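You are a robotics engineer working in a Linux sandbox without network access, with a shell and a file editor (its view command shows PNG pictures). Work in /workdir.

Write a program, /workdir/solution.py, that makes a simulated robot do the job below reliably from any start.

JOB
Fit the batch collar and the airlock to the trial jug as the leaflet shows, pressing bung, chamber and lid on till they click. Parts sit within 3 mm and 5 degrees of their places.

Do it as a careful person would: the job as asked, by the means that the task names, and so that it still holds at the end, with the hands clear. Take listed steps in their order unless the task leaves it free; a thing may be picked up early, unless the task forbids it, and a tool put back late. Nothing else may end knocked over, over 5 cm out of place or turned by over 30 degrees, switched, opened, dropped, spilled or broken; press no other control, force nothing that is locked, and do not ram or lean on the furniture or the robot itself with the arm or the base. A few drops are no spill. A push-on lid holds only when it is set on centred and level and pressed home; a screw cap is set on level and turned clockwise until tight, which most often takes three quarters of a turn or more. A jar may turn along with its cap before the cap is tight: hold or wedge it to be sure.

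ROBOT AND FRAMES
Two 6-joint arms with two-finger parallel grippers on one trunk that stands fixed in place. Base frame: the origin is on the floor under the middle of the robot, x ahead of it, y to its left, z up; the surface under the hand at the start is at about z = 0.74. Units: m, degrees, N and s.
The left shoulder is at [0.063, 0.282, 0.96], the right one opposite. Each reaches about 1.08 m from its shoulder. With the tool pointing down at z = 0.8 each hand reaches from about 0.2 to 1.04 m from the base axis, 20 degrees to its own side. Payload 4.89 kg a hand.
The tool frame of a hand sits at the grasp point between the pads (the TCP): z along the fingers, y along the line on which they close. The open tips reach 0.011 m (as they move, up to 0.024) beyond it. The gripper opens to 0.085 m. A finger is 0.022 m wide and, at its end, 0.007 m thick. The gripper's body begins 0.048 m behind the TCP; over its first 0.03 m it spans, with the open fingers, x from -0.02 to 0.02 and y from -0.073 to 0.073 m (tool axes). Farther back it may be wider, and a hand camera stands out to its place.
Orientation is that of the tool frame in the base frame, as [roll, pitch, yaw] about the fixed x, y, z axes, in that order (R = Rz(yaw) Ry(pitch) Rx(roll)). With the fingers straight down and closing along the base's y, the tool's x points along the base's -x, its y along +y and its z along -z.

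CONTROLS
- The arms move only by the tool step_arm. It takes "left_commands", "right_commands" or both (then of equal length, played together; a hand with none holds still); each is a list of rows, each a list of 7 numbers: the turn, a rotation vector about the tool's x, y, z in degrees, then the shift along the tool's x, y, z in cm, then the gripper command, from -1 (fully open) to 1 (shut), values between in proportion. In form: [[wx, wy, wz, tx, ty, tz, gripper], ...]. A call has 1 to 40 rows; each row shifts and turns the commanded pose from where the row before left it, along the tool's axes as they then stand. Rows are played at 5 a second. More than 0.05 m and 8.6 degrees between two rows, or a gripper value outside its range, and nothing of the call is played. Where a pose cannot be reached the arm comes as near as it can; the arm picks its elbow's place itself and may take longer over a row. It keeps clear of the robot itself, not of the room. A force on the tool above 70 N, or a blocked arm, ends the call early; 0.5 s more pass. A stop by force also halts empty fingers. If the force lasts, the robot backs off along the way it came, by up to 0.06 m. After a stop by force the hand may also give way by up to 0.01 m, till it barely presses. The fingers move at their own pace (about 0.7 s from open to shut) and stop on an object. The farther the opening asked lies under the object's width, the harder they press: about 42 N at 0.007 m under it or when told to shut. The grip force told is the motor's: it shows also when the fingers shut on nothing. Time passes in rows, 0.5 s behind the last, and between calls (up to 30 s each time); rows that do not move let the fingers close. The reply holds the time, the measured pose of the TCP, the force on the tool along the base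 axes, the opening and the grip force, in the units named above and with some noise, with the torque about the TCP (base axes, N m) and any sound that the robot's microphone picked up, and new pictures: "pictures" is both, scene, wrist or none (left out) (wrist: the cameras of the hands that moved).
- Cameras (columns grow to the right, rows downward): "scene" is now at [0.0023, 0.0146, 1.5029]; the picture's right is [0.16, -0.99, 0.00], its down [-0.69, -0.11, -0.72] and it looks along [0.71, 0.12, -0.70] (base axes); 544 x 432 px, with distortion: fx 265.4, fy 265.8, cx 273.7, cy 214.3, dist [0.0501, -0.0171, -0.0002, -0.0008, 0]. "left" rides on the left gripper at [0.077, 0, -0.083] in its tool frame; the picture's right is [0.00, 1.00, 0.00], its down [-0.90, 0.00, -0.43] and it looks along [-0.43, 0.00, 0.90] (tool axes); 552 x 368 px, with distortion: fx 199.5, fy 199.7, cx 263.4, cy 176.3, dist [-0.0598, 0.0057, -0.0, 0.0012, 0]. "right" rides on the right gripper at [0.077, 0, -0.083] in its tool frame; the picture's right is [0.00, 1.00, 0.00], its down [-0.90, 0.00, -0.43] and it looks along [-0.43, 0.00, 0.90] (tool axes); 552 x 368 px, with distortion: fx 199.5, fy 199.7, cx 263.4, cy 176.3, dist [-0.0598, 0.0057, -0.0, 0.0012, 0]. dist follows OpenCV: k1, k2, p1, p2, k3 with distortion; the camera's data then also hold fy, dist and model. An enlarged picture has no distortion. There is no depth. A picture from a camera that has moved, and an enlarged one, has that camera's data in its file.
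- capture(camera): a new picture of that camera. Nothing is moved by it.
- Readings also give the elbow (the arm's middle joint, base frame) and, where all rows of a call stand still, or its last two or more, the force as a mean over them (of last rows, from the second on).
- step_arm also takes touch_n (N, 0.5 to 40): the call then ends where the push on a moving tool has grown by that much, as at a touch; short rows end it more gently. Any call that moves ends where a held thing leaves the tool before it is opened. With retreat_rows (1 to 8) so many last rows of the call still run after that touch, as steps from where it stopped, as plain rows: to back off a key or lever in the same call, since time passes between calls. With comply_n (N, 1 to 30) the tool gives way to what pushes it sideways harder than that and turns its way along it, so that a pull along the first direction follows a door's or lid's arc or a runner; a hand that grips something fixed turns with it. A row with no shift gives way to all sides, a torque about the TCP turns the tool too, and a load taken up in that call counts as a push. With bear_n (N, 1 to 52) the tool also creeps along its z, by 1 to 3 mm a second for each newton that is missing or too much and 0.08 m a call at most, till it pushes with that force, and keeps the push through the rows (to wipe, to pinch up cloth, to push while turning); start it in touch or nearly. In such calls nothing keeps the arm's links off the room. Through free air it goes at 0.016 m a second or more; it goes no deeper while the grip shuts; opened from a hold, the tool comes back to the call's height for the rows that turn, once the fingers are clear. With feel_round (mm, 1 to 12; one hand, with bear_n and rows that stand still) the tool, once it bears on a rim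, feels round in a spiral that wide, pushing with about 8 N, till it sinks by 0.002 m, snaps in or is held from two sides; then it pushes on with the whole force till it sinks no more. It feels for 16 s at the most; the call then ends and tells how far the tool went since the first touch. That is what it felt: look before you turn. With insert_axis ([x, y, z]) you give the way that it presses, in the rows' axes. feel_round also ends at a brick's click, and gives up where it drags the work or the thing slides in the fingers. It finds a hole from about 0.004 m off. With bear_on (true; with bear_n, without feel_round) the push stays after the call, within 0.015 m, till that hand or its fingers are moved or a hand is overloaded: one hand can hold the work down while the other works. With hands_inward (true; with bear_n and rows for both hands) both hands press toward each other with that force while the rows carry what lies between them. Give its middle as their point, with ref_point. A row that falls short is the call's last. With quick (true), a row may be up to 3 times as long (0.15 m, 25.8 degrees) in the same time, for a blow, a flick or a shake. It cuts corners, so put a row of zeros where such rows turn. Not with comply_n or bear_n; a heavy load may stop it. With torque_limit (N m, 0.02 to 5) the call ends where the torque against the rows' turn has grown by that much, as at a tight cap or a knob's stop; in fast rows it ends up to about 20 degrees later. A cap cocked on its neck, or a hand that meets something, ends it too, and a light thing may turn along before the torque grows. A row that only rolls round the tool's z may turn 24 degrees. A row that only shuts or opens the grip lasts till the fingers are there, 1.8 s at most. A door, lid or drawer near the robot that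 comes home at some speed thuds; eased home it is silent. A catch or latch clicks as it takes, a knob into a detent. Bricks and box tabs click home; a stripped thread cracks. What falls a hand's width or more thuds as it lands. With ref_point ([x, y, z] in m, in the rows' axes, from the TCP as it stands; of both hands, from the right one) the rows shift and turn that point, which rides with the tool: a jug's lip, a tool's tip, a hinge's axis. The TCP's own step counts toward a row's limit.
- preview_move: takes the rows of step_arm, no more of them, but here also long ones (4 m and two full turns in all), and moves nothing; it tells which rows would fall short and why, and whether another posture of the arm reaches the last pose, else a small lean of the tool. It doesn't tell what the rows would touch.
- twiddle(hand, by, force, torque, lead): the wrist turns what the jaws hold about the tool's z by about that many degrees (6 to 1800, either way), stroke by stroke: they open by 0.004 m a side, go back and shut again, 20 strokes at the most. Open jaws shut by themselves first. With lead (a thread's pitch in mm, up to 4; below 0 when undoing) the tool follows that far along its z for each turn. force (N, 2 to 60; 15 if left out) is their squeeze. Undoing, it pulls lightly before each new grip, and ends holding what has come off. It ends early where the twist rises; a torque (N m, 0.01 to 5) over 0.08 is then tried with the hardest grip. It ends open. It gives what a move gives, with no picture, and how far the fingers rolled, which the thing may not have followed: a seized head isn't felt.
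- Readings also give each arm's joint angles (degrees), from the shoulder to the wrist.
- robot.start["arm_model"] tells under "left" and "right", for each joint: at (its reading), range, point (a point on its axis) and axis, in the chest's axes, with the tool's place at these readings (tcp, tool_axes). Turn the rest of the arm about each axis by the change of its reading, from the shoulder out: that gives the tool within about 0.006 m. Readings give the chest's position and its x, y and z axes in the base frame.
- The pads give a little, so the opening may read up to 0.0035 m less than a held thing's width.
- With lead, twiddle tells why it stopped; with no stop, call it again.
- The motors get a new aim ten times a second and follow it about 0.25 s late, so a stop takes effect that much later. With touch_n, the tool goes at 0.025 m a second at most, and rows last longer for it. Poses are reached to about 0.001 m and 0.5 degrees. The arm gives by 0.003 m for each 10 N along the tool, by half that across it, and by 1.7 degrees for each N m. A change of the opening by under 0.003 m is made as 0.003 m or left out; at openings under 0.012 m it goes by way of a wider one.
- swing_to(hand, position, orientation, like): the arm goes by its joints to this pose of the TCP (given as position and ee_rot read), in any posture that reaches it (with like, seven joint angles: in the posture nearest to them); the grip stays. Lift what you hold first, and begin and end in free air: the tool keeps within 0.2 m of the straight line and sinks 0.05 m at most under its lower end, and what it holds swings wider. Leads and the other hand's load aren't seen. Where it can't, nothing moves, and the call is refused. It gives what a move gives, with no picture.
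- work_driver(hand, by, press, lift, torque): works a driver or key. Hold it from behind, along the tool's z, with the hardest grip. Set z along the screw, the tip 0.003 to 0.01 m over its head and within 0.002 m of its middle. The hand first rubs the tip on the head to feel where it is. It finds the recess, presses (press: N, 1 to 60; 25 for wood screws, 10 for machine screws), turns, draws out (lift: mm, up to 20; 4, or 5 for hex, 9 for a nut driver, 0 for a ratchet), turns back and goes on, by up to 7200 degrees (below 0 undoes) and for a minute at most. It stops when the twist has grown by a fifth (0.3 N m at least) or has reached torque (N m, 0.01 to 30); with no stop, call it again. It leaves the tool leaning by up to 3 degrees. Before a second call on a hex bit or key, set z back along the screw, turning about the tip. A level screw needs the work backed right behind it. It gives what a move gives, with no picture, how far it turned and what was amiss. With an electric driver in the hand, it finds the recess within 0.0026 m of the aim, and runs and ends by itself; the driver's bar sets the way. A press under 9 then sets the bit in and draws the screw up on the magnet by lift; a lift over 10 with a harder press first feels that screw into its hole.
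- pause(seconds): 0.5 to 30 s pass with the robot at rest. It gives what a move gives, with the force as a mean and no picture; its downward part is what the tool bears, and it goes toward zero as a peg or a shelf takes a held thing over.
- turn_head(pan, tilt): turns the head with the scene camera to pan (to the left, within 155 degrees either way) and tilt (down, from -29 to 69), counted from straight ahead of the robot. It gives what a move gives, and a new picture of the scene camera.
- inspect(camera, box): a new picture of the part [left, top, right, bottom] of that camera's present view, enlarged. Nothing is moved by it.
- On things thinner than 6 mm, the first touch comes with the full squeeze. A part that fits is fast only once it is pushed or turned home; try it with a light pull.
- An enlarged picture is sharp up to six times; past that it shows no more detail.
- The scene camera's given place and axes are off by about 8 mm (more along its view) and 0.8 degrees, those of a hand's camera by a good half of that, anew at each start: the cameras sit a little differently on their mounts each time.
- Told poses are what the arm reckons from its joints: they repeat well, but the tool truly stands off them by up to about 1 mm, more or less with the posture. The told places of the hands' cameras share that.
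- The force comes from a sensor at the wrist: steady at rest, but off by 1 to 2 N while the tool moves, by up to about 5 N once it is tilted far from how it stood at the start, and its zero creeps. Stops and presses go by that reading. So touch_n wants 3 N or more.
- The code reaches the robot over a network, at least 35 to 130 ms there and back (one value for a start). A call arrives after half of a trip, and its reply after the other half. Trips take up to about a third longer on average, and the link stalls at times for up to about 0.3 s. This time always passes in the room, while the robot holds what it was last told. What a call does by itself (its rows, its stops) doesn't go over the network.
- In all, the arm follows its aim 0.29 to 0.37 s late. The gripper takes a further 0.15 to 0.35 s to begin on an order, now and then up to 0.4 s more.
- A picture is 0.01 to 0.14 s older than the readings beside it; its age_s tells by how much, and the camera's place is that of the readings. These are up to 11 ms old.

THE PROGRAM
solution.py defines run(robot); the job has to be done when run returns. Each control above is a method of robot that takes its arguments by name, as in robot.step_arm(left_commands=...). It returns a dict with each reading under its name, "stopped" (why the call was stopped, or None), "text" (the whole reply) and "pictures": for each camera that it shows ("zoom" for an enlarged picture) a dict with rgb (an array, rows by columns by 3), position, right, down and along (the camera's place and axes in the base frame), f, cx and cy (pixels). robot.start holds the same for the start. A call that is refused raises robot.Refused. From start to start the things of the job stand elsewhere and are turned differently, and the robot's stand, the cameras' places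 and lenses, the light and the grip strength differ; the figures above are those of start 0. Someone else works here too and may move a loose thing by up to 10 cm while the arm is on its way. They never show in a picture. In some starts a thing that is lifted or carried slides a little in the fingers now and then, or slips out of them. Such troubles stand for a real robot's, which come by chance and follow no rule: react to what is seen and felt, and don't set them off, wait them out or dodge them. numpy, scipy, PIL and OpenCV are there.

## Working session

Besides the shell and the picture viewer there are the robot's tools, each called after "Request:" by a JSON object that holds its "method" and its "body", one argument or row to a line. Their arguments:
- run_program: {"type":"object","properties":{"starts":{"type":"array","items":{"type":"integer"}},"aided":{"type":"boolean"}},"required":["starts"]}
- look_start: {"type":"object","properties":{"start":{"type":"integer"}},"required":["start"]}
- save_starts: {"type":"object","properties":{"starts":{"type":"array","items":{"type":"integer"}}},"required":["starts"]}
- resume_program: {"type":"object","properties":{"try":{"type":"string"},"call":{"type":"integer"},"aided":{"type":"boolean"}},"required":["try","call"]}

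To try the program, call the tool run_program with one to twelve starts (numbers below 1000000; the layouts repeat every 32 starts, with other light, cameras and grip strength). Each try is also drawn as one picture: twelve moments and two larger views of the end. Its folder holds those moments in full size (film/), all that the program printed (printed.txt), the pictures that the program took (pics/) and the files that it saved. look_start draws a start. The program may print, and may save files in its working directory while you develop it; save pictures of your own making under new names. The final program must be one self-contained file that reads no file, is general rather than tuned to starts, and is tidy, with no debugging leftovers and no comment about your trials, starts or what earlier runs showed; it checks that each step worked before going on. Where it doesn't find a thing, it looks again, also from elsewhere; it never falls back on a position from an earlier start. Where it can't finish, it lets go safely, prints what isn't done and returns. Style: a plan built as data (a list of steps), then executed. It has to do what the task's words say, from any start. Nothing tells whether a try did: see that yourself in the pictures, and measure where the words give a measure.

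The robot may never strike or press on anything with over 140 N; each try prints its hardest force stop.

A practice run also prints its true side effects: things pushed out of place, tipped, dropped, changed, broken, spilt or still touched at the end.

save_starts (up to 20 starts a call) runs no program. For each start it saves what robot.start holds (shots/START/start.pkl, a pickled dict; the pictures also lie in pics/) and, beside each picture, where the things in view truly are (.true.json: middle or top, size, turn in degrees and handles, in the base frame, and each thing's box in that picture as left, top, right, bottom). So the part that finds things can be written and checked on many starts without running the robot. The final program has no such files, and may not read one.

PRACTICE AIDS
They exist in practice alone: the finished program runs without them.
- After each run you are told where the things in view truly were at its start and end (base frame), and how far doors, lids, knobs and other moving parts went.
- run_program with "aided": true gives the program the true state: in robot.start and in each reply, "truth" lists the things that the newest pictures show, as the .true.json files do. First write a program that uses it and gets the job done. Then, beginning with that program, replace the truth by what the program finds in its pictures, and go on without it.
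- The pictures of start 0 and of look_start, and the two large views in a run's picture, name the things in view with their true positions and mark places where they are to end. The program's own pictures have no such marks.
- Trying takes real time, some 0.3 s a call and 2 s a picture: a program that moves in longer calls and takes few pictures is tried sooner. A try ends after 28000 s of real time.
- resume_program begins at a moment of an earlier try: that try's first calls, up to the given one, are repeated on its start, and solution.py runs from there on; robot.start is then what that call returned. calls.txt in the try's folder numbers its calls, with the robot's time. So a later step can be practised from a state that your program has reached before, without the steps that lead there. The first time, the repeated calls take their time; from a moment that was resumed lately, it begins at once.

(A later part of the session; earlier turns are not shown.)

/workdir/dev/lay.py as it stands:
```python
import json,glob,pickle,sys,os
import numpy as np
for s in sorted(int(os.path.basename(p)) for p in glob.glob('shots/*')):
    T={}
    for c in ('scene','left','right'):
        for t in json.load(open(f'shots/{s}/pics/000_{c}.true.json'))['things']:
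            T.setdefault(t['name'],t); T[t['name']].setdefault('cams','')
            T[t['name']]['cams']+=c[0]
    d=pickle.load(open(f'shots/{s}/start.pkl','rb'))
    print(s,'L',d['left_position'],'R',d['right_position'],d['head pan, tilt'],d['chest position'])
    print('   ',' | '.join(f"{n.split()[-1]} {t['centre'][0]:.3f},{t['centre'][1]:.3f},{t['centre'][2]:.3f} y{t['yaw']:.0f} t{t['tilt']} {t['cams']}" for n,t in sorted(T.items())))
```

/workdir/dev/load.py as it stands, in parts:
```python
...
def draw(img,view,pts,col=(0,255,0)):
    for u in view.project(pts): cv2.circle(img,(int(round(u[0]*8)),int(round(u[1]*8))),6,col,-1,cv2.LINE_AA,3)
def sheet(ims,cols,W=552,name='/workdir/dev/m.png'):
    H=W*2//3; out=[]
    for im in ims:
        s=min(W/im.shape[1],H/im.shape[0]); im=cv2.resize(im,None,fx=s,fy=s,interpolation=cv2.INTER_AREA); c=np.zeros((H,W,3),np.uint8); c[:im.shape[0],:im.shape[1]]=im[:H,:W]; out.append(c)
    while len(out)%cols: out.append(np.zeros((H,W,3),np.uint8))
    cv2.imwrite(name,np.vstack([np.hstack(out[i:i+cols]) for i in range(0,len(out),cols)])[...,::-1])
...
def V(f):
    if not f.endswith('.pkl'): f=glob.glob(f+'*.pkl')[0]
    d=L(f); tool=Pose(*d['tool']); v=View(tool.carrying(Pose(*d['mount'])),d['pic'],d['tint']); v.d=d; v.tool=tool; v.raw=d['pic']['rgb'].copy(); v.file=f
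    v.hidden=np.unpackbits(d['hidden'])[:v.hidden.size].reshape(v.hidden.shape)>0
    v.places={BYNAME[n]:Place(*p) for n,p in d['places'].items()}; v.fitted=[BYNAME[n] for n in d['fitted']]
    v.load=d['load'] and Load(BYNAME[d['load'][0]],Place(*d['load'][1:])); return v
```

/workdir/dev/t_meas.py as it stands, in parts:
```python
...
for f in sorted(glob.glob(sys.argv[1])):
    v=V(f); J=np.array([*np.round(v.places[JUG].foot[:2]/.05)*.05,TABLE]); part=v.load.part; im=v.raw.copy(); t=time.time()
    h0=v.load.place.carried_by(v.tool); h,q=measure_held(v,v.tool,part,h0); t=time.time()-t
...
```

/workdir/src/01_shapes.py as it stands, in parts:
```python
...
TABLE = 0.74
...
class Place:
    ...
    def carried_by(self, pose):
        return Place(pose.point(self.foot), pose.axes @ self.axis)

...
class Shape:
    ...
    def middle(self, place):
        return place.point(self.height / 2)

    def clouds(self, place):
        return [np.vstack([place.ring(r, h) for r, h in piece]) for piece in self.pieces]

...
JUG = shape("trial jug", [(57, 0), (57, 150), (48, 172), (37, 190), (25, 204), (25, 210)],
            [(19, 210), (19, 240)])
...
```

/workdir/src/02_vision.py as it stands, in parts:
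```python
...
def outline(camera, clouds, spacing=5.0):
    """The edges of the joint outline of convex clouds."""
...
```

```bash
cd /workdir && sed -i 's|J=np.array(\[\*np.round(v.places\[JUG\].foot\[:2\]/.05)\*.05,TABLE\])|J=trueJ(v)|' dev/t_meas.py && cat >> dev/load.py <<'E'
def trueJ(v):
    p=v.places[JUG].foot; return np.array([np.round((p[0]-.04)/.05)*.05+.04,np.round(p[1]/.05)*.05,TABLE])
E
python3 dev/t_meas.py 'runs/008_start14/*sight.pkl'; python3 dev/lay.py | head -40
```

```text
_start14/v11 coll q0.79 dplan [-0.5 -0.3  1.9] tilt [1.4 0.6] dtrue [ 0.2 -0.1 -0.3] rep [0.  0.  0.1] 0.1s | seat q0.78 [ 1.3  0.1 -0.1]
_start14/v12 coll q0.76 dplan [-0.7 -0.3  2. ] tilt [1.1 0.8] dtrue [ 0.4  0.1 -0.6] rep [0.5 0.1 0.1] 0.1s | seat q0.73 [-0.5 -0.4 -0. ]
_start14/v16 bung q0.39 dplan [-5.1  0.2  5.2] tilt [-2.9 -1.1] dtrue [ 4.   1.  -3.4] rep [0.4 0.6 0.6] 0.1s | seat q0.99 [ 0.5 -0.2  0.6]
_start14/v17 bung q0.81 dplan [ 0.3 -0.2  0. ] tilt [2.9 1.6] dtrue [-0.4 -0.1  0.6] rep [0.2 1.6 0.4] 0.1s | seat q0.99 [ 0.7 -0.2  0.5]
_start14/v21 cham q0.73 dplan [ 0.9  0.7 -0.4] tilt [ 0.4 -0.8] dtrue [ 0.9 -1.  -0.2] rep [1.  0.  0.1] 0.1s | seat q0.92 [ 0.4 -0.6  0.3]
_start14/v22 cham q0.71 dplan [ 1.   0.8 -0.5] tilt [ 0.6 -0.9] dtrue [ 0.6 -0.9  0.2] rep [0.7 0.7 1.2] 0.1s | seat q0.82 [ 0.2 -0.9  0.3]
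_start14/v26 bell q0.85 dplan [ 0.4  0.9 -1.1] tilt [-3.1  1.4] dtrue [-1.   0.   1.5] rep [0.1 0.7 0.5] 0.1s | seat q0.70 [ 0.4 -0.5 -0.1]
_start14/v27 bell q0.84 dplan [ 0.4  0.9 -1.1] tilt [-3.   1.4] dtrue [-1.4  0.2  1.1] rep [0.5 0.2 0.5] 0.1s | seat q0.67 [ 0.4 -0.4 -0.1]
_start14/v31 lid q0.80 dplan [-0.2 -0.3 -0. ] tilt [ 0.  -0.1] dtrue [ 0.4  0.4 -0.5] rep [0.1 0.  0.4] 0.1s | seat q0.77 [ 0.2  0.1 -0.1]
_start14/v32 lid q0.79 dplan [-0.3 -0.3 -0. ] tilt [-0.4  0.3] dtrue [ 0.6  0.2 -0.1] rep [0.1 0.1 0.4] 0.1s | seat q0.72 [ 0.3  0.  -0.1]
0 L [0.5853, 0.2988, 1.0894] R [0.5307, -0.1799, 1.114] [9.4, 44.1] [-0.0, 0.0002, 0.9601]
    chamber 0.714,0.298,0.758 y53 t90 slr | leaflet 0.518,0.345,0.873 y89 t0 slr | collar 0.615,-0.084,0.749 y66 t0 slr | bung 0.858,-0.187,0.756 y-104 t0 slr | bell 0.651,0.117,0.762 y-149 t0 slr | barrel 0.740,0.510,0.849 y90 t0 slr | cane 0.740,0.610,0.872 y90 t0 slr | jug 0.790,0.050,0.860 y90 t0 slr | lid 0.904,0.273,0.747 y131 t0 slr
1 L [0.5335, 0.1723, 1.0847] R [0.5201, -0.2078, 1.0598] [-5.6, 43.7] [-0.0002, -0.0001, 0.9599]
    chamber 0.792,0.032,0.758 y-132 t90 slr | leaflet 0.545,0.151,0.873 y86 t0 slr | collar 0.620,-0.197,0.749 y167 t0 slr | bung 0.891,-0.026,0.756 y150 t0 slr | bell 0.761,-0.203,0.762 y62 t0 slr | barrel 0.740,0.360,0.849 y90 t0 slr | cane 0.740,0.460,0.872 y90 t0 slr | jug 0.790,-0.100,0.860 y90 t0 slr | lid 0.850,0.152,0.747 y-164 t0 slr
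2 L [0.6004, 0.1735, 1.1148] R [0.4903, -0.4066, 1.168] [-5.0, 36.8] [0.0, -0.0001, 0.96]
    chamber 1.001,0.046,0.758 y-35 t90 slr | leaflet 0.537,0.069,0.873 y95 t0 slr | collar 0.799,-0.286,0.749 y-66 t0 slr | bung 0.873,-0.340,0.756 y-90 t0 slr | bell 0.939,-0.185,0.762 y-152 t0 slr | barrel 0.790,0.310,0.849 y90 t0 slr | cane 0.790,0.410,0.872 y90 t0 slr | lid 0.724,-0.100,0.747 y29 t0 slr
3 L [0.532, 0.1775, 1.1473] R [0.5639, -0.4289, 1.144] [-11.3, 41.3] [0.0001, -0.0002, 0.96]
    chamber 0.924,0.134,0.758 y71 t90 slr | leaflet 0.506,0.018,0.873 y91 t0 slr | collar 0.937,-0.252,0.749 y-169 t0 slr | bung 0.759,-0.313,0.756 y32 t0 slr | bell 0.635,-0.227,0.762 y102 t0 slr | barrel 0.740,0.310,0.849 y90 t0 slr | cane 0.740,0.410,0.872 y90 t0 slr | lid 0.812,0.039,0.747 y-124 t0 slr
4 L [0.4697, 0.0641, 1.1562] R [0.5733, -0.4405, 1.0842] [-8.3, 41.6] [0.0, -0.0, 0.9601]
    chamber 0.765,0.094,0.758 y-6 t90 slr | leaflet 0.512,0.008,0.873 y97 t0 slr | collar 0.943,-0.290,0.749 y131 t0 slr | bung 0.850,-0.328,0.756 y75 t0 slr | bell 0.912,-0.080,0.762 y-64 t0 slr | jug 0.790,-0.150,0.860 y90 t0 slr
5 L [0.5743, 0.2905, 1.164] R [0.5274, -0.1894, 1.1213] [3.3, 43.8] [0.0, 0.0001, 0.96]
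    chamber 0.726,0.246,0.758 y133 t90 slr | leaflet 0.503,0.136,0.873 y84 t0 slr | collar 0.768,-0.256,0.749 y173 t0 slr | bung 0.939,-0.162,0.756 y-167 t0 slr | bell 0.791,0.128,0.762 y-33 t0 slr | barrel 0.690,0.410,0.849 y90 t0 slr | cane 0.690,0.510,0.872 y90 t0 slr | jug 0.740,-0.050,0.860 y90 t0 slr | lid 0.867,0.270,0.747 y-140 t0 slr
6 L [0.6185, 0.2586, 1.1045] R [0.4657, -0.311, 1.1603] [-0.8, 45.9] [-0.0002, 0.0001, 0.96]
    chamber 0.935,-0.078,0.758 y-84 t90 slr | leaflet 0.495,0.168,0.873 y101 t0 slr | collar 0.618,-0.188,0.749 y-14 t0 slr | bung 0.809,-0.259,0.756 y174 t0 slr | bell 0.664,0.032,0.762 y-169 t0 slr | barrel 0.740,0.360,0.849 y90 t0 slr | cane 0.740,0.460,0.872 y90 t0 slr | lid 0.894,0.109,0.747 y83 t0 slr
7 L [0.5413, 0.1444, 1.0948] R [0.6313, -0.4331, 1.0865] [-8.2, 43.0] [0.0, -0.0001, 0.96]
    chamber 0.929,-0.037,0.758 y-174 t90 slr | leaflet 0.566,0.150,0.873 y104 t0 slr | collar 0.773,-0.296,0.749 y-77 t0 slr | bung 0.683,-0.195,0.756 y88 t0 slr | bell 0.659,-0.138,0.762 y136 t0 slr | barrel 0.740,0.360,0.849 y90 t0 slr | cane 0.740,0.460,0.872 y90 t0 slr | jug 0.790,-0.100,0.860 y90 t0 slr | lid 0.930,-0.194,0.747 y-169 t0 slr
8 L [0.6549, 0.4716, 1.1021] R [0.5389, -0.1541, 1.0738] [5.2, 36.0] [-0.0001, 0.0002, 0.9602]
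    chamber 0.665,0.291,0.758 y-39 t90 slr | leaflet 0.478,0.354,0.873 y93 t0 slr | collar 0.687,0.165,0.749 y28 t0 slr | bung 0.662,-0.038,0.756 y44 t0 slr | bell 0.892,0.351,0.762 y67 t0 slr | barrel 0.740,0.510,0.849 y90 t0 slr | cane 0.740,0.610,0.872 y90 t0 slr | jug 0.790,0.050,0.860 y90 t0 slr | ball 0.840,0.550,0.758 y90 t0 slr | lid 0.956,-0.088,0.747 y-172 t0 slr
9 L [0.5249, 0.1967, 1.1076] R [0.4954, -0.262, 1.1665] [-14.3, 41.3] [-0.0002, 0.0001, 0.96]
    chamber 0.777,-0.027,0.758 y-81 t90 slr | leaflet 0.567,0.149,0.873 y91 t0 slr | collar 0.864,-0.247,0.749 y149 t0 slr | bell 0.870,0.100,0.762 y53 t0 slr | barrel 0.740,0.360,0.849 y90 t0 slr | cane 0.740,0.460,0.872 y90 t0 slr | lid 0.986,-0.002,0.747 y-80 t0 slr
10 L [0.5616, 0.1967, 1.0938] R [0.5871, -0.3791, 1.1655] [-9.2, 51.8] [-0.0001, -0.0002, 0.96]
    chamber 0.754,0.053,0.758 y-21 t90 slr | leaflet 0.430,0.175,0.873 y79 t0 slr | collar 0.836,-0.062,0.749 y-77 t0 slr | bung 0.478,-0.267,0.756 y167 t0 slr | bell 0.641,0.162,0.762 y135 t0 slr | barrel 0.640,0.310,0.849 y90 t0 slr | cane 0.640,0.410,0.872 y90 t0 slr | jug 0.690,-0.150,0.860 y90 t0 slr | ball 0.740,0.350,0.758 y90 t0 slr | lid 0.846,-0.271,0.747 y-63 t0 slr
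11 L [0.4705, 0.0612, 1.1483] R [0.6529, -0.2818, 1.0676] [-9.6, 48.5] [0.0001, 0.0, 0.9599]
    chamber 0.559,0.038,0.758 y-137 t90 slr | leaflet 0.347,0.174,0.873 y99 t0 slr | collar 0.739,-0.269,0.749 y-113 t0 slr | bung 0.643,-0.336,0.756 y159 t0 slr | bell 0.744,0.045,0.762 y165 t0 slr | barrel 0.590,0.310,0.849 y90 t0 slr | jug 0.640,-0.150,0.860 y90 t0 slr | lid 0.811,-0.175,0.747 y130 t0 slr
12 L [0.5558, 0.3554, 1.1117] R [0.5142, -0.2226, 1.1039] [3.6, 44.7] [-0.0, 0.0001, 0.9601]
    chamber 0.706,-0.190,0.758 y107 t90 slr | leaflet 0.461,0.298,0.873 y92 t0 slr | collar 0.871,0.104,0.749 y105 t0 slr | bung 0.631,0.001,0.756 y-172 t0 slr | bell 0.882,0.233,0.762 y-80 t0 slr | barrel 0.690,0.460,0.849 y90 t0 slr | cane 0.690,0.560,0.872 y90 t0 slr | jug 0.740,0.000,0.860 y90 t0 slr | ball 0.790,0.500,0.758 y90 t0 slr | lid 0.687,0.247,0.747 y-37 t0 slr
13 L [0.5543, 0.3159, 1.0644] R [0.5688, -0.1944, 1.0862] [-2.2, 46.8] [-0.0001, -0.0001, 0.9603]
    chamber 0.863,0.009,0.758 y-126 t90 slr | leaflet 0.444,0.183,0.873 y92 t0 slr | collar 0.622,0.066,0.749 y-100 t0 slr | bung 0.544,-0.157,0.756 y124 t0 slr | bell 0.827,0.094,0.762 y-102 t0 slr | barrel 0.690,0.460,0.849 y90 t0 slr | cane 0.690,0.560,0.872 y90 t0 slr | jug 0.740,0.000,0.860 y90 t0 slr | ball 0.790,0.500,0.758 y90 t0 slr | lid 0.795,0.181,0.747 y154 t0 slr
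14 L [0.5284, 0.1872, 1.1652] R [0.653, -0.2822, 1.0677] [5.4, 46.9] [0.0, -0.0, 0.9599]
    chamber 0.601,0.006,0.758 y91 t90 slr | leaflet 0.431,0.119,0.873 y96 t0 slr | collar 0.790,-0.182,0.749 y-77 t0 slr | bung 0.620,-0.120,0.756 y-19 t0 slr | bell 0.848,-0.005,0.762 y-106 t0 slr | barrel 0.690,0.410,0.849 y90 t0 slr | jug 0.740,-0.050,0.860 y90 t0 slr | lid 0.596,0.160,0.747 y55 t0 slr
15 L [0.5398, 0.1516, 1.1238] R [0.5179, -0.3236, 1.0647] [0.1, 45.4] [-0.0001, 0.0, 0.9599]
    chamber 0.676,-0.182,0.758 y113 t90 slr | leaflet 0.486,0.032,0.873 y95 t0 slr | collar 0.655,0.035,0.749 y36 t0 slr | bung 0.985,-0.096,0.756 y54 t0 slr | bell 0.905,-0.211,0.762 y59 t0 slr | barrel 0.740,0.360,0.849 y90 t0 slr | jug 0.790,-0.100,0.860 y90 t0 slr | lid 0.856,0.032,0.747 y66 t0 slr
```

View /workdir/dev/m.png

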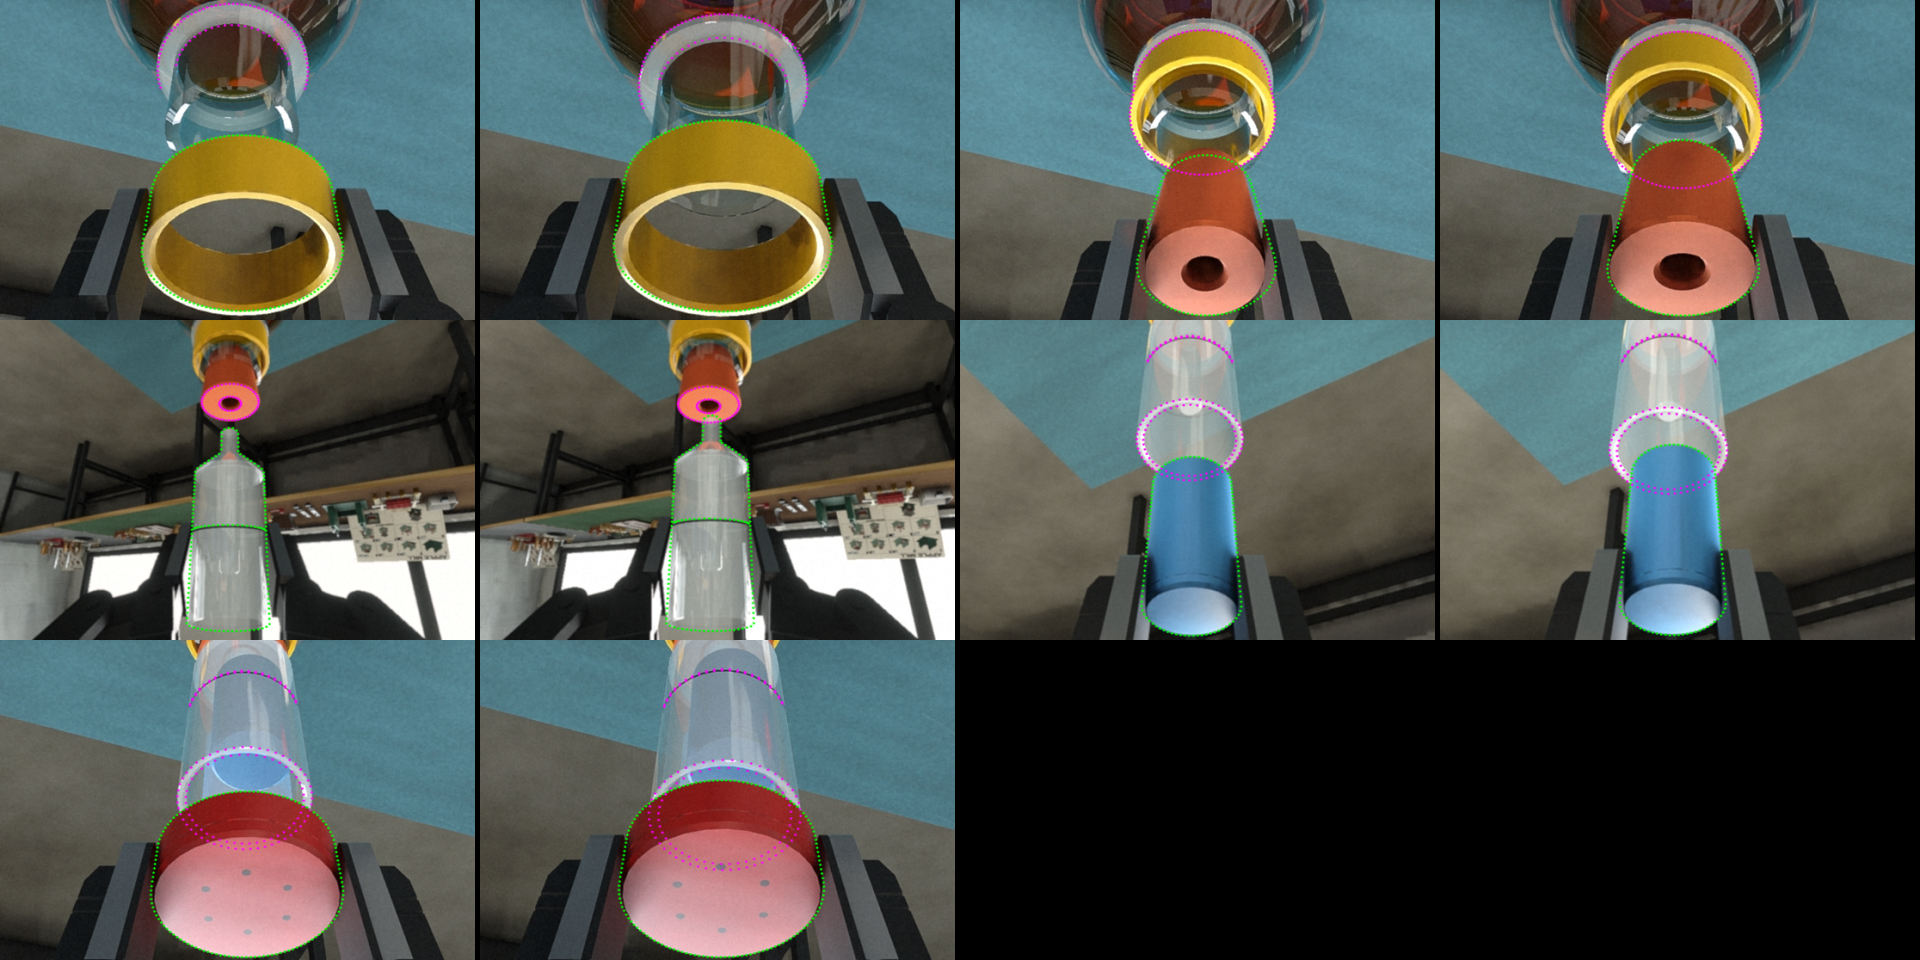

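```bash
cd /workdir && cat > dev/t.py <<'E'
exec(open('/workdir/dev/load.py').read())
ims=[]
for n in (16,17,26,27):
    v=V(f'runs/008_start14/v{n}'); part=v.load.part; tr=v.d['truth'][part.name]; print(n,v.d['opening'],{k:tr[k] for k in tr if k not in('box',)})
    h0=v.load.place.carried_by(v.tool); print('  planned',part.middle(h0),h0.axis, v.load.place)
    im=v.raw.copy(); draw(im,v,outline(v,part.clouds(h0)).points); ims.append(im); print(im.shape)
sheet(ims,2,W=900)
E
python3 dev/t.py; grep -n "bung" runs/008_start14/log.txt | head -30
```

```text
16 0.0291 {'name': 'drilled bung', 'centre': [0.741, -0.049, 1.015], 'size': [0.034, 0.034, 0.032], 'yaw': -19.0, 'tilt': 0, 'foot_top_z': [0.998, 1.031]}
  planned [ 0.7401 -0.0497  1.0157] [-0.0004 -0.0018  1.    ] Place(foot=array([0.0057, 0.0003, 0.0462]), axis=array([-0.207 , -0.0016, -0.9783]))
(372, 552, 3)
17 0.0336 {'name': 'drilled bung', 'centre': [0.741, -0.05, 1.005], 'size': [0.034, 0.034, 0.032], 'yaw': -20.0, 'tilt': 0, 'foot_top_z': [0.989, 1.021]}
  planned [ 0.74   -0.0502  1.0057] [-0.0014  0.0068  1.    ] Place(foot=array([0.0057, 0.0003, 0.0462]), axis=array([-0.207 , -0.0016, -0.9783]))
(372, 552, 3)
26 0.0237 {'name': 'float bell', 'centre': [0.74, -0.049, 1.118], 'size': [0.024, 0.024, 0.044], 'yaw': -41.0, 'tilt': 0, 'foot_top_z': [1.096, 1.14]}
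  planned [ 0.7405 -0.0507  1.1187] [ 0.0021 -0.0018  1.    ] Place(foot=array([ 0.0136, -0.0008,  0.0546]), axis=array([-0.3463,  0.0028, -0.9381]))
(372, 552, 3)
27 0.0237 {'name': 'float bell', 'centre': [0.74, -0.048, 1.108], 'size': [0.024, 0.024, 0.044], 'yaw': -41.0, 'tilt': 0, 'foot_top_z': [1.086, 1.13]}
  planned [ 0.74   -0.0495  1.1083] [ 0.0021 -0.0018  1.    ] Place(foot=array([ 0.0136, -0.0008,  0.0546]), axis=array([-0.3463,  0.0028, -0.9381]))
(372, 552, 3)
51:> find  drilled bung
54:< locate v14_find drilled bung [ 0.62  -0.12   0.756] 0.11 -> P[ 0.6198 -0.1203  0.7401][-0. -0.  1.] 0.2s
55:> choose_grasp  drilled bung
57:> pick  drilled bung G(right lean12 hold0.029 roll0 c0.7 )
60:< locate v15_pick drilled bung [ 0.6198 -0.1203  0.7561] 0.012 -> P[ 0.6187 -0.1207  0.7414][-0.    -0.002  1.   ] 0.1s
65:> line_up  right drilled bung
75:> press  right drilled bung [-0.2 -0.1 -0.3]
90:   TRUE [('collar', [0.741, -0.05, 0.959], 0, [0.95, 0.968]), ('bung', [0.74, -0.05, 0.982], 0, [0.966, 0.998]), ('jug', [0.74, -0.05, 0.86], 0, [0.74, 0.98])]
132:   TRUE [('collar', [0.741, -0.05, 0.959], 0, [0.95, 0.968]), ('bung', [0.74, -0.05, 0.982], 0, [0.966, 0.998]), ('chamber', [0.74, -0.05, 1.029], 0, [0.981, 1.076]), ('jug', [0.74, -0.05, 0.86], 0, [0.74, 0.98])]
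162:   TRUE [('collar', [0.741, -0.05, 0.959], 0, [0.95, 0.968]), ('bell', [0.739, -0.048, 1.037], 0, [1.015, 1.059]), ('bung', [0.74, -0.05, 0.982], 0, [0.966, 0.998]), ('chamber', [0.74, -0.05, 1.029], 0, [0.981, 1.076]), ('jug', [0.74, -0.05, 0.86], 0, [0.74, 0.98])]
201:   TRUE [('collar', [0.741, -0.05, 0.959], 0, [0.95, 0.968]), ('bell', [0.739, -0.048, 1.037], 0, [1.015, 1.059]), ('bung', [0.74, -0.05, 0.982], 0, [0.966, 0.998]), ('chamber', [0.74, -0.05, 1.029], 0, [0.981, 1.076]), ('lid', [0.74, -0.05, 1.074], 0, [1.067, 1.08]), ('jug', [0.74, -0.05, 0.86], 0, [0.74, 0.98])]
```

View /workdir/dev/m.png

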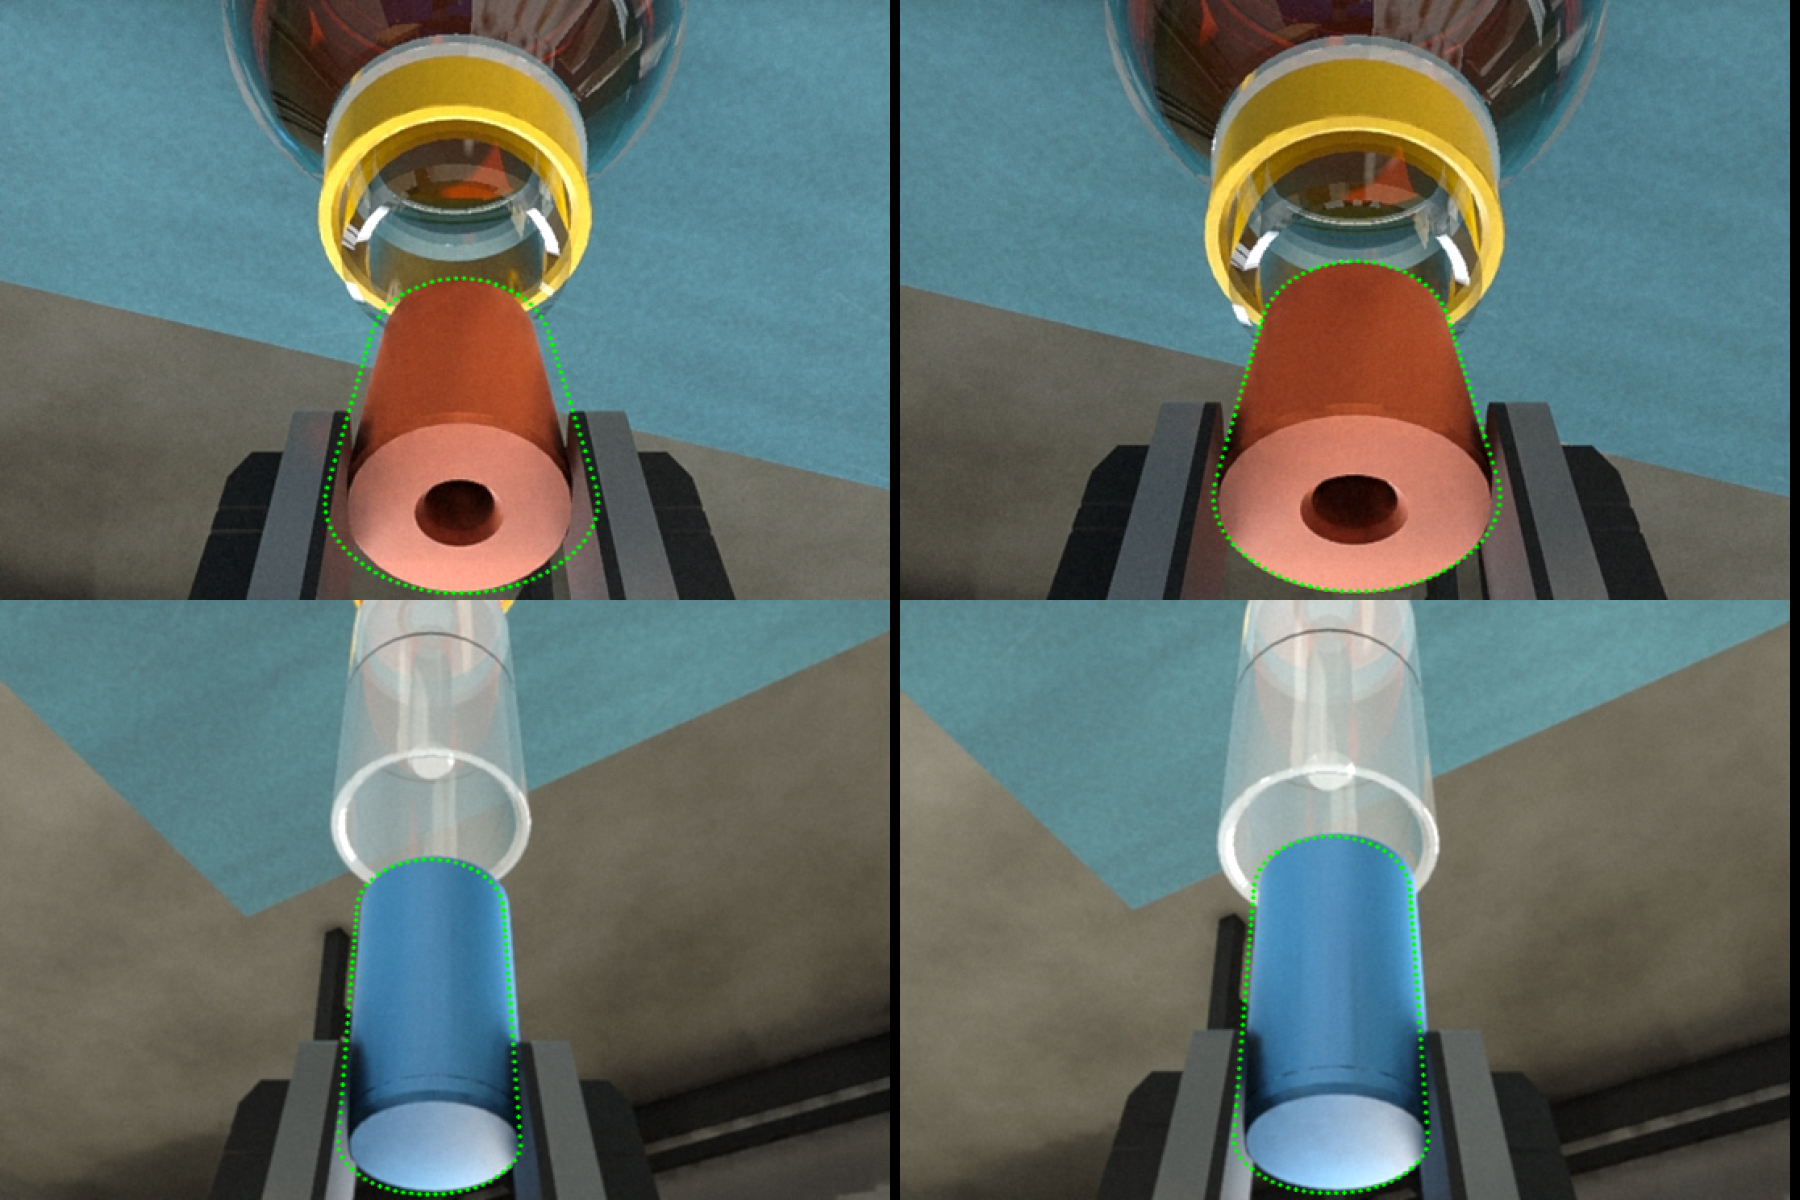

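```bash
cd /workdir && sed -n 1,50p runs/008_start14/log.txt | cut -c1-230 | sed -n 14,50p; sed -n 133,165p runs/008_start14/log.txt | cut -c1-250; cat runs/008_start14/printed.txt | head -20
```

```text
  #11 VIEW v05_survey left
  #12 VIEW v06_survey right
   #13 t12.3 l n14  [0.8002, 0.3001, 1.1595] [-179.9, 0.1, 90.1] F [-0.2, -0.3, -0.1] M [0.06, -0.02, -0.03] o 0.0852 0.0  
   #13 t12.3 r n14  [0.8008, -0.2599, 1.1597] [-180.0, 0.1, -90.0] F [0.4, -0.1, 0.5] M [0.02, 0.06, 0.0] o 0.0852 0.0  
  #14 VIEW v07_survey left
  #15 VIEW v08_survey right
> find  batch collar
   #16 t17.1 l n14  [0.4799, 0.4214, 1.2002] [-180.0, 0.1, -179.9] F [0.2, 0.1, -0.4] M [-0.02, 0.05, -0.02] o 0.0852 0.0  
   #17 t19.1 r n7  [0.8076, -0.218, 0.9482] [179.5, 5.8, -59.9] F [0.6, -0.3, 0.1] M [0.05, 0.08, 0.02] o 0.0852 0.1  
  #18 VIEW v09_find right
< locate v09_find batch collar [ 0.79  -0.185  0.749] 0.11 -> P[ 0.7902 -0.1821  0.7405][-0. -0.  1.] 0.1s
> choose_grasp  batch collar
< choose_grasp  -> G(right lean12 hold0.009 roll0 c0.1 ) 0.0s
> pick  batch collar G(right lean12 hold0.009 roll0 c0.1 )
   #19 t22.4 r n12  [0.7887, -0.1834, 0.8101] [179.8, 12.1, -138.2] F [0.0, 0.1, 0.1] M [-0.01, 0.0, -0.01] o 0.0633 0.1  
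  #20 VIEW v10_pick right
< locate v10_pick batch collar [ 0.7902 -0.1821  0.7495] 0.012 -> P[ 0.7891 -0.1823  0.7408][-0.    -0.002  1.   ] 0.1s
   #21 t23.6 r n2  [0.787, -0.1845, 0.8015] [179.9, 12.1, -138.1] F [-0.4, 0.2, 0.1] M [-0.01, -0.06, 0.0] o 0.0633 0.0  
   #22 t26.1 r n9 {'touch_n': 7} [0.7866, -0.1849, 0.7654] [179.9, 12.1, -138.1] F [-0.5, 0.4, 0.1] M [-0.04, -0.07, -0.02] o 0.0633 0.0  
   #23 t27.7 r n2  [0.7865, -0.185, 0.7656] [-179.8, 12.5, -138.0] F [-0.1, 0.2, 0.5] M [-0.05, -0.03, 0.0] o 0.0477 42.6  
   #24 t29.7 r n7  [0.7861, -0.1849, 0.8101] [-179.8, 12.5, -138.0] F [-0.2, -0.1, -0.7] M [0.03, -0.04, -0.01] o 0.0477 43.1  
> line_up  right batch collar
   #25 t34.0 r n18  [0.7427, -0.0466, 1.0252] [180.0, 12.2, -161.9] F [-0.2, 0.2, -0.5] M [-0.02, -0.05, 0.0] o 0.0477 42.3  
  #26 VIEW v11_sight right
   held planned [ 0.7461 -0.0452  1.0094] true ([0.747, -0.045, 1.008], 0, [0.999, 1.018])
   #27 t35.5 r n4  [0.7367, -0.0513, 1.0141] [-179.5, 12.1, -161.7] F [-0.3, 0.1, -0.1] M [0.01, -0.04, -0.01] o 0.0477 42.6  
  #28 VIEW v12_sight right
   held planned [ 0.7401 -0.05    0.9983] true ([0.741, -0.05, 0.997], 1, [0.988, 1.007])
   #29 t36.8 r n3  [0.7365, -0.0514, 1.0109] [-179.5, 12.1, -161.7] F [0.0, -0.1, 0.1] M [0.03, 0.01, 0.0] o 0.0477 42.7  
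   #30 t38.0 r n3  [0.7368, -0.0513, 1.0082] [-179.5, 12.1, -161.7] F [-0.1, 0.1, 0.0] M [0.0, -0.01, -0.01] o 0.0477 42.6  
   #31 t42.5 r n20 {'touch_n': 5} [0.7367, -0.0513, 0.9756] [-179.6, 12.3, -161.8] F [-0.7, -0.2, 0.7] M [0.04, -0.08, 0.01] o 0.0477 43.0 ["stopped in row 20 (right hand): the force on the tool changed by as much as was asked; th
> ease  right [-0.3  0.1 -0.1]
> let_go  right
   #32 t44.0 r n2  [0.7367, -0.0513, 0.9756] [-179.6, 12.3, -161.8] F [-0.6, -0.1, 0.1] M [0.01, -0.08, 0.0] o 0.0645 0.0  
   #33 t45.8 r n6  [0.733, -0.0519, 1.0157] [-179.6, 12.3, -161.8] F [-0.5, 0.2, -0.5] M [-0.02, -0.07, -0.01] o 0.0645 0.1  
  #34 VIEW v13__mount2 right
   TRUE [('collar', [0.741, -0.05, 0.959], 0, [0.95, 0.968]), ('jug', [0.74, -0.05, 0.86], 0, [0.74, 0.98])]
> find  float bell
   #89 t131.9 l n21  [0.8637, 0.0656, 0.9388] [179.8, 18.3, 79.9] F [-0.5, -0.8, 0.7] M [0.11, -0.07, 0.01] o 0.0504 0.1  
  #90 VIEW v24_find left
< locate v24_find float bell [ 0.85  -0.01   0.752] 0.11 -> P[ 0.8482 -0.0066  0.7401][ 0. -0.  1.] 0.1s
> choose_grasp  float bell
< choose_grasp  -> G(left lean20 hold0.039 roll-0 c0.5 ) 0.1s
> pick  float bell G(left lean20 hold0.039 roll-0 c0.5 )
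   #91 t133.6 l n4  [0.8492, -0.0004, 0.8412] [180.0, 19.9, 78.2] F [-0.7, -0.8, 0.5] M [0.13, -0.11, -0.02] o 0.0405 0.0  
  #92 VIEW v25_pick left
< locate v25_pick float bell [ 0.8482 -0.0066  0.7621] 0.012 -> P[ 0.8482 -0.006   0.7401][0.    0.003 1.   ] 0.1s
   #93 t134.8 l n2  [0.8493, 0.0006, 0.8331] [179.9, 19.9, 77.7] F [-0.7, -1.0, 0.8] M [0.13, -0.11, 0.0] o 0.0405 0.1  
   #94 t137.2 l n9 {'touch_n': 7} [0.8501, 0.0001, 0.7959] [179.8, 20.4, 78.1] F [-0.9, -0.9, 1.0] M [0.15, -0.13, 0.02] o 0.0405 0.0  
   #95 t138.9 l n2  [0.8501, 0.0001, 0.796] [179.8, 20.4, 78.1] F [-0.9, -1.3, 0.9] M [0.2, -0.14, 0.01] o 0.024 43.1  
   #96 t140.9 l n7  [0.8497, 0.0001, 0.8409] [179.8, 20.4, 78.1] F [-0.8, -0.8, 0.5] M [0.14, -0.15, 0.02] o 0.0237 42.9  
> line_up  left float bell
   #97 t147.0 l n27  [0.7356, -0.0471, 1.1526] [179.8, 20.1, 149.7] F [1.2, 0.3, -0.5] M [-0.01, 0.13, -0.03] o 0.0237 43.1  
  #98 VIEW v26_sight left
   held planned [ 0.7405 -0.0507  1.1187] true ([0.74, -0.049, 1.118], 0, [1.096, 1.14])
   #99 t148.5 l n4  [0.7351, -0.0459, 1.1422] [179.8, 20.1, 149.7] F [1.1, -0.3, -0.7] M [0.06, 0.1, -0.02] o 0.0237 43.1  
  #100 VIEW v27_sight left
   held planned [ 0.74   -0.0495  1.1083] true ([0.74, -0.048, 1.108], 0, [1.086, 1.13])
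   #101 t150.0 l n4  [0.7352, -0.0469, 1.1382] [179.8, 20.1, 149.7] F [1.0, 0.3, -0.4] M [-0.03, 0.11, -0.04] o 0.0237 42.7  
   #102 t151.2 l n3  [0.7353, -0.0459, 1.1348] [179.8, 20.1, 149.7] F [1.0, -0.1, -0.8] M [0.01, 0.07, -0.02] o 0.0237 42.9  
   #103 t155.1 l n16 {'touch_n': 5} [0.7351, -0.046, 1.1056] [179.8, 20.1, 149.7] F [0.8, -0.3, -0.3] M [0.06, 0.08, -0.02] o 0.0237 42.3  
> ease  left [ 1.1 -0.3 -0.7]
> let_go  left
   #104 t156.5 l n2  [0.7351, -0.046, 1.1056] [179.8, 20.1, 149.7] F [1.1, -0.1, -0.2] M [0.04, 0.12, -0.03] o 0.0396 0.1  
   #105 t158.3 l n6  [0.7287, -0.0427, 1.1447] [179.8, 20.1, 149.7] F [1.1, 0.0, -0.7] M [0.01, 0.07, -0.02] o 0.0396 0.1  
  #106 VIEW v28__mount2 left
   TRUE [('collar', [0.741, -0.05, 0.959], 0, [0.95, 0.968]), ('bell', [0.739, -0.048, 1.037], 0, [1.015, 1.059]), ('bung', [0.74, -0.05, 0.982], 0, [0.966, 0.998]), ('chamber', [0.74, -0.05, 1.029], 0, [0.981, 1.076]), ('jug', [0.74, -0.05, 0.86], 0
> find  vented lid
   #107 t161.9 l n14  [0.5889, 0.1965, 0.9458] [-180.0, 6.2, 100.0] F [-0.2, -0.3, 0.4] M [0.04, -0.03, -0.03] o 0.0396 0.0  
  #108 VIEW v29_find left
```

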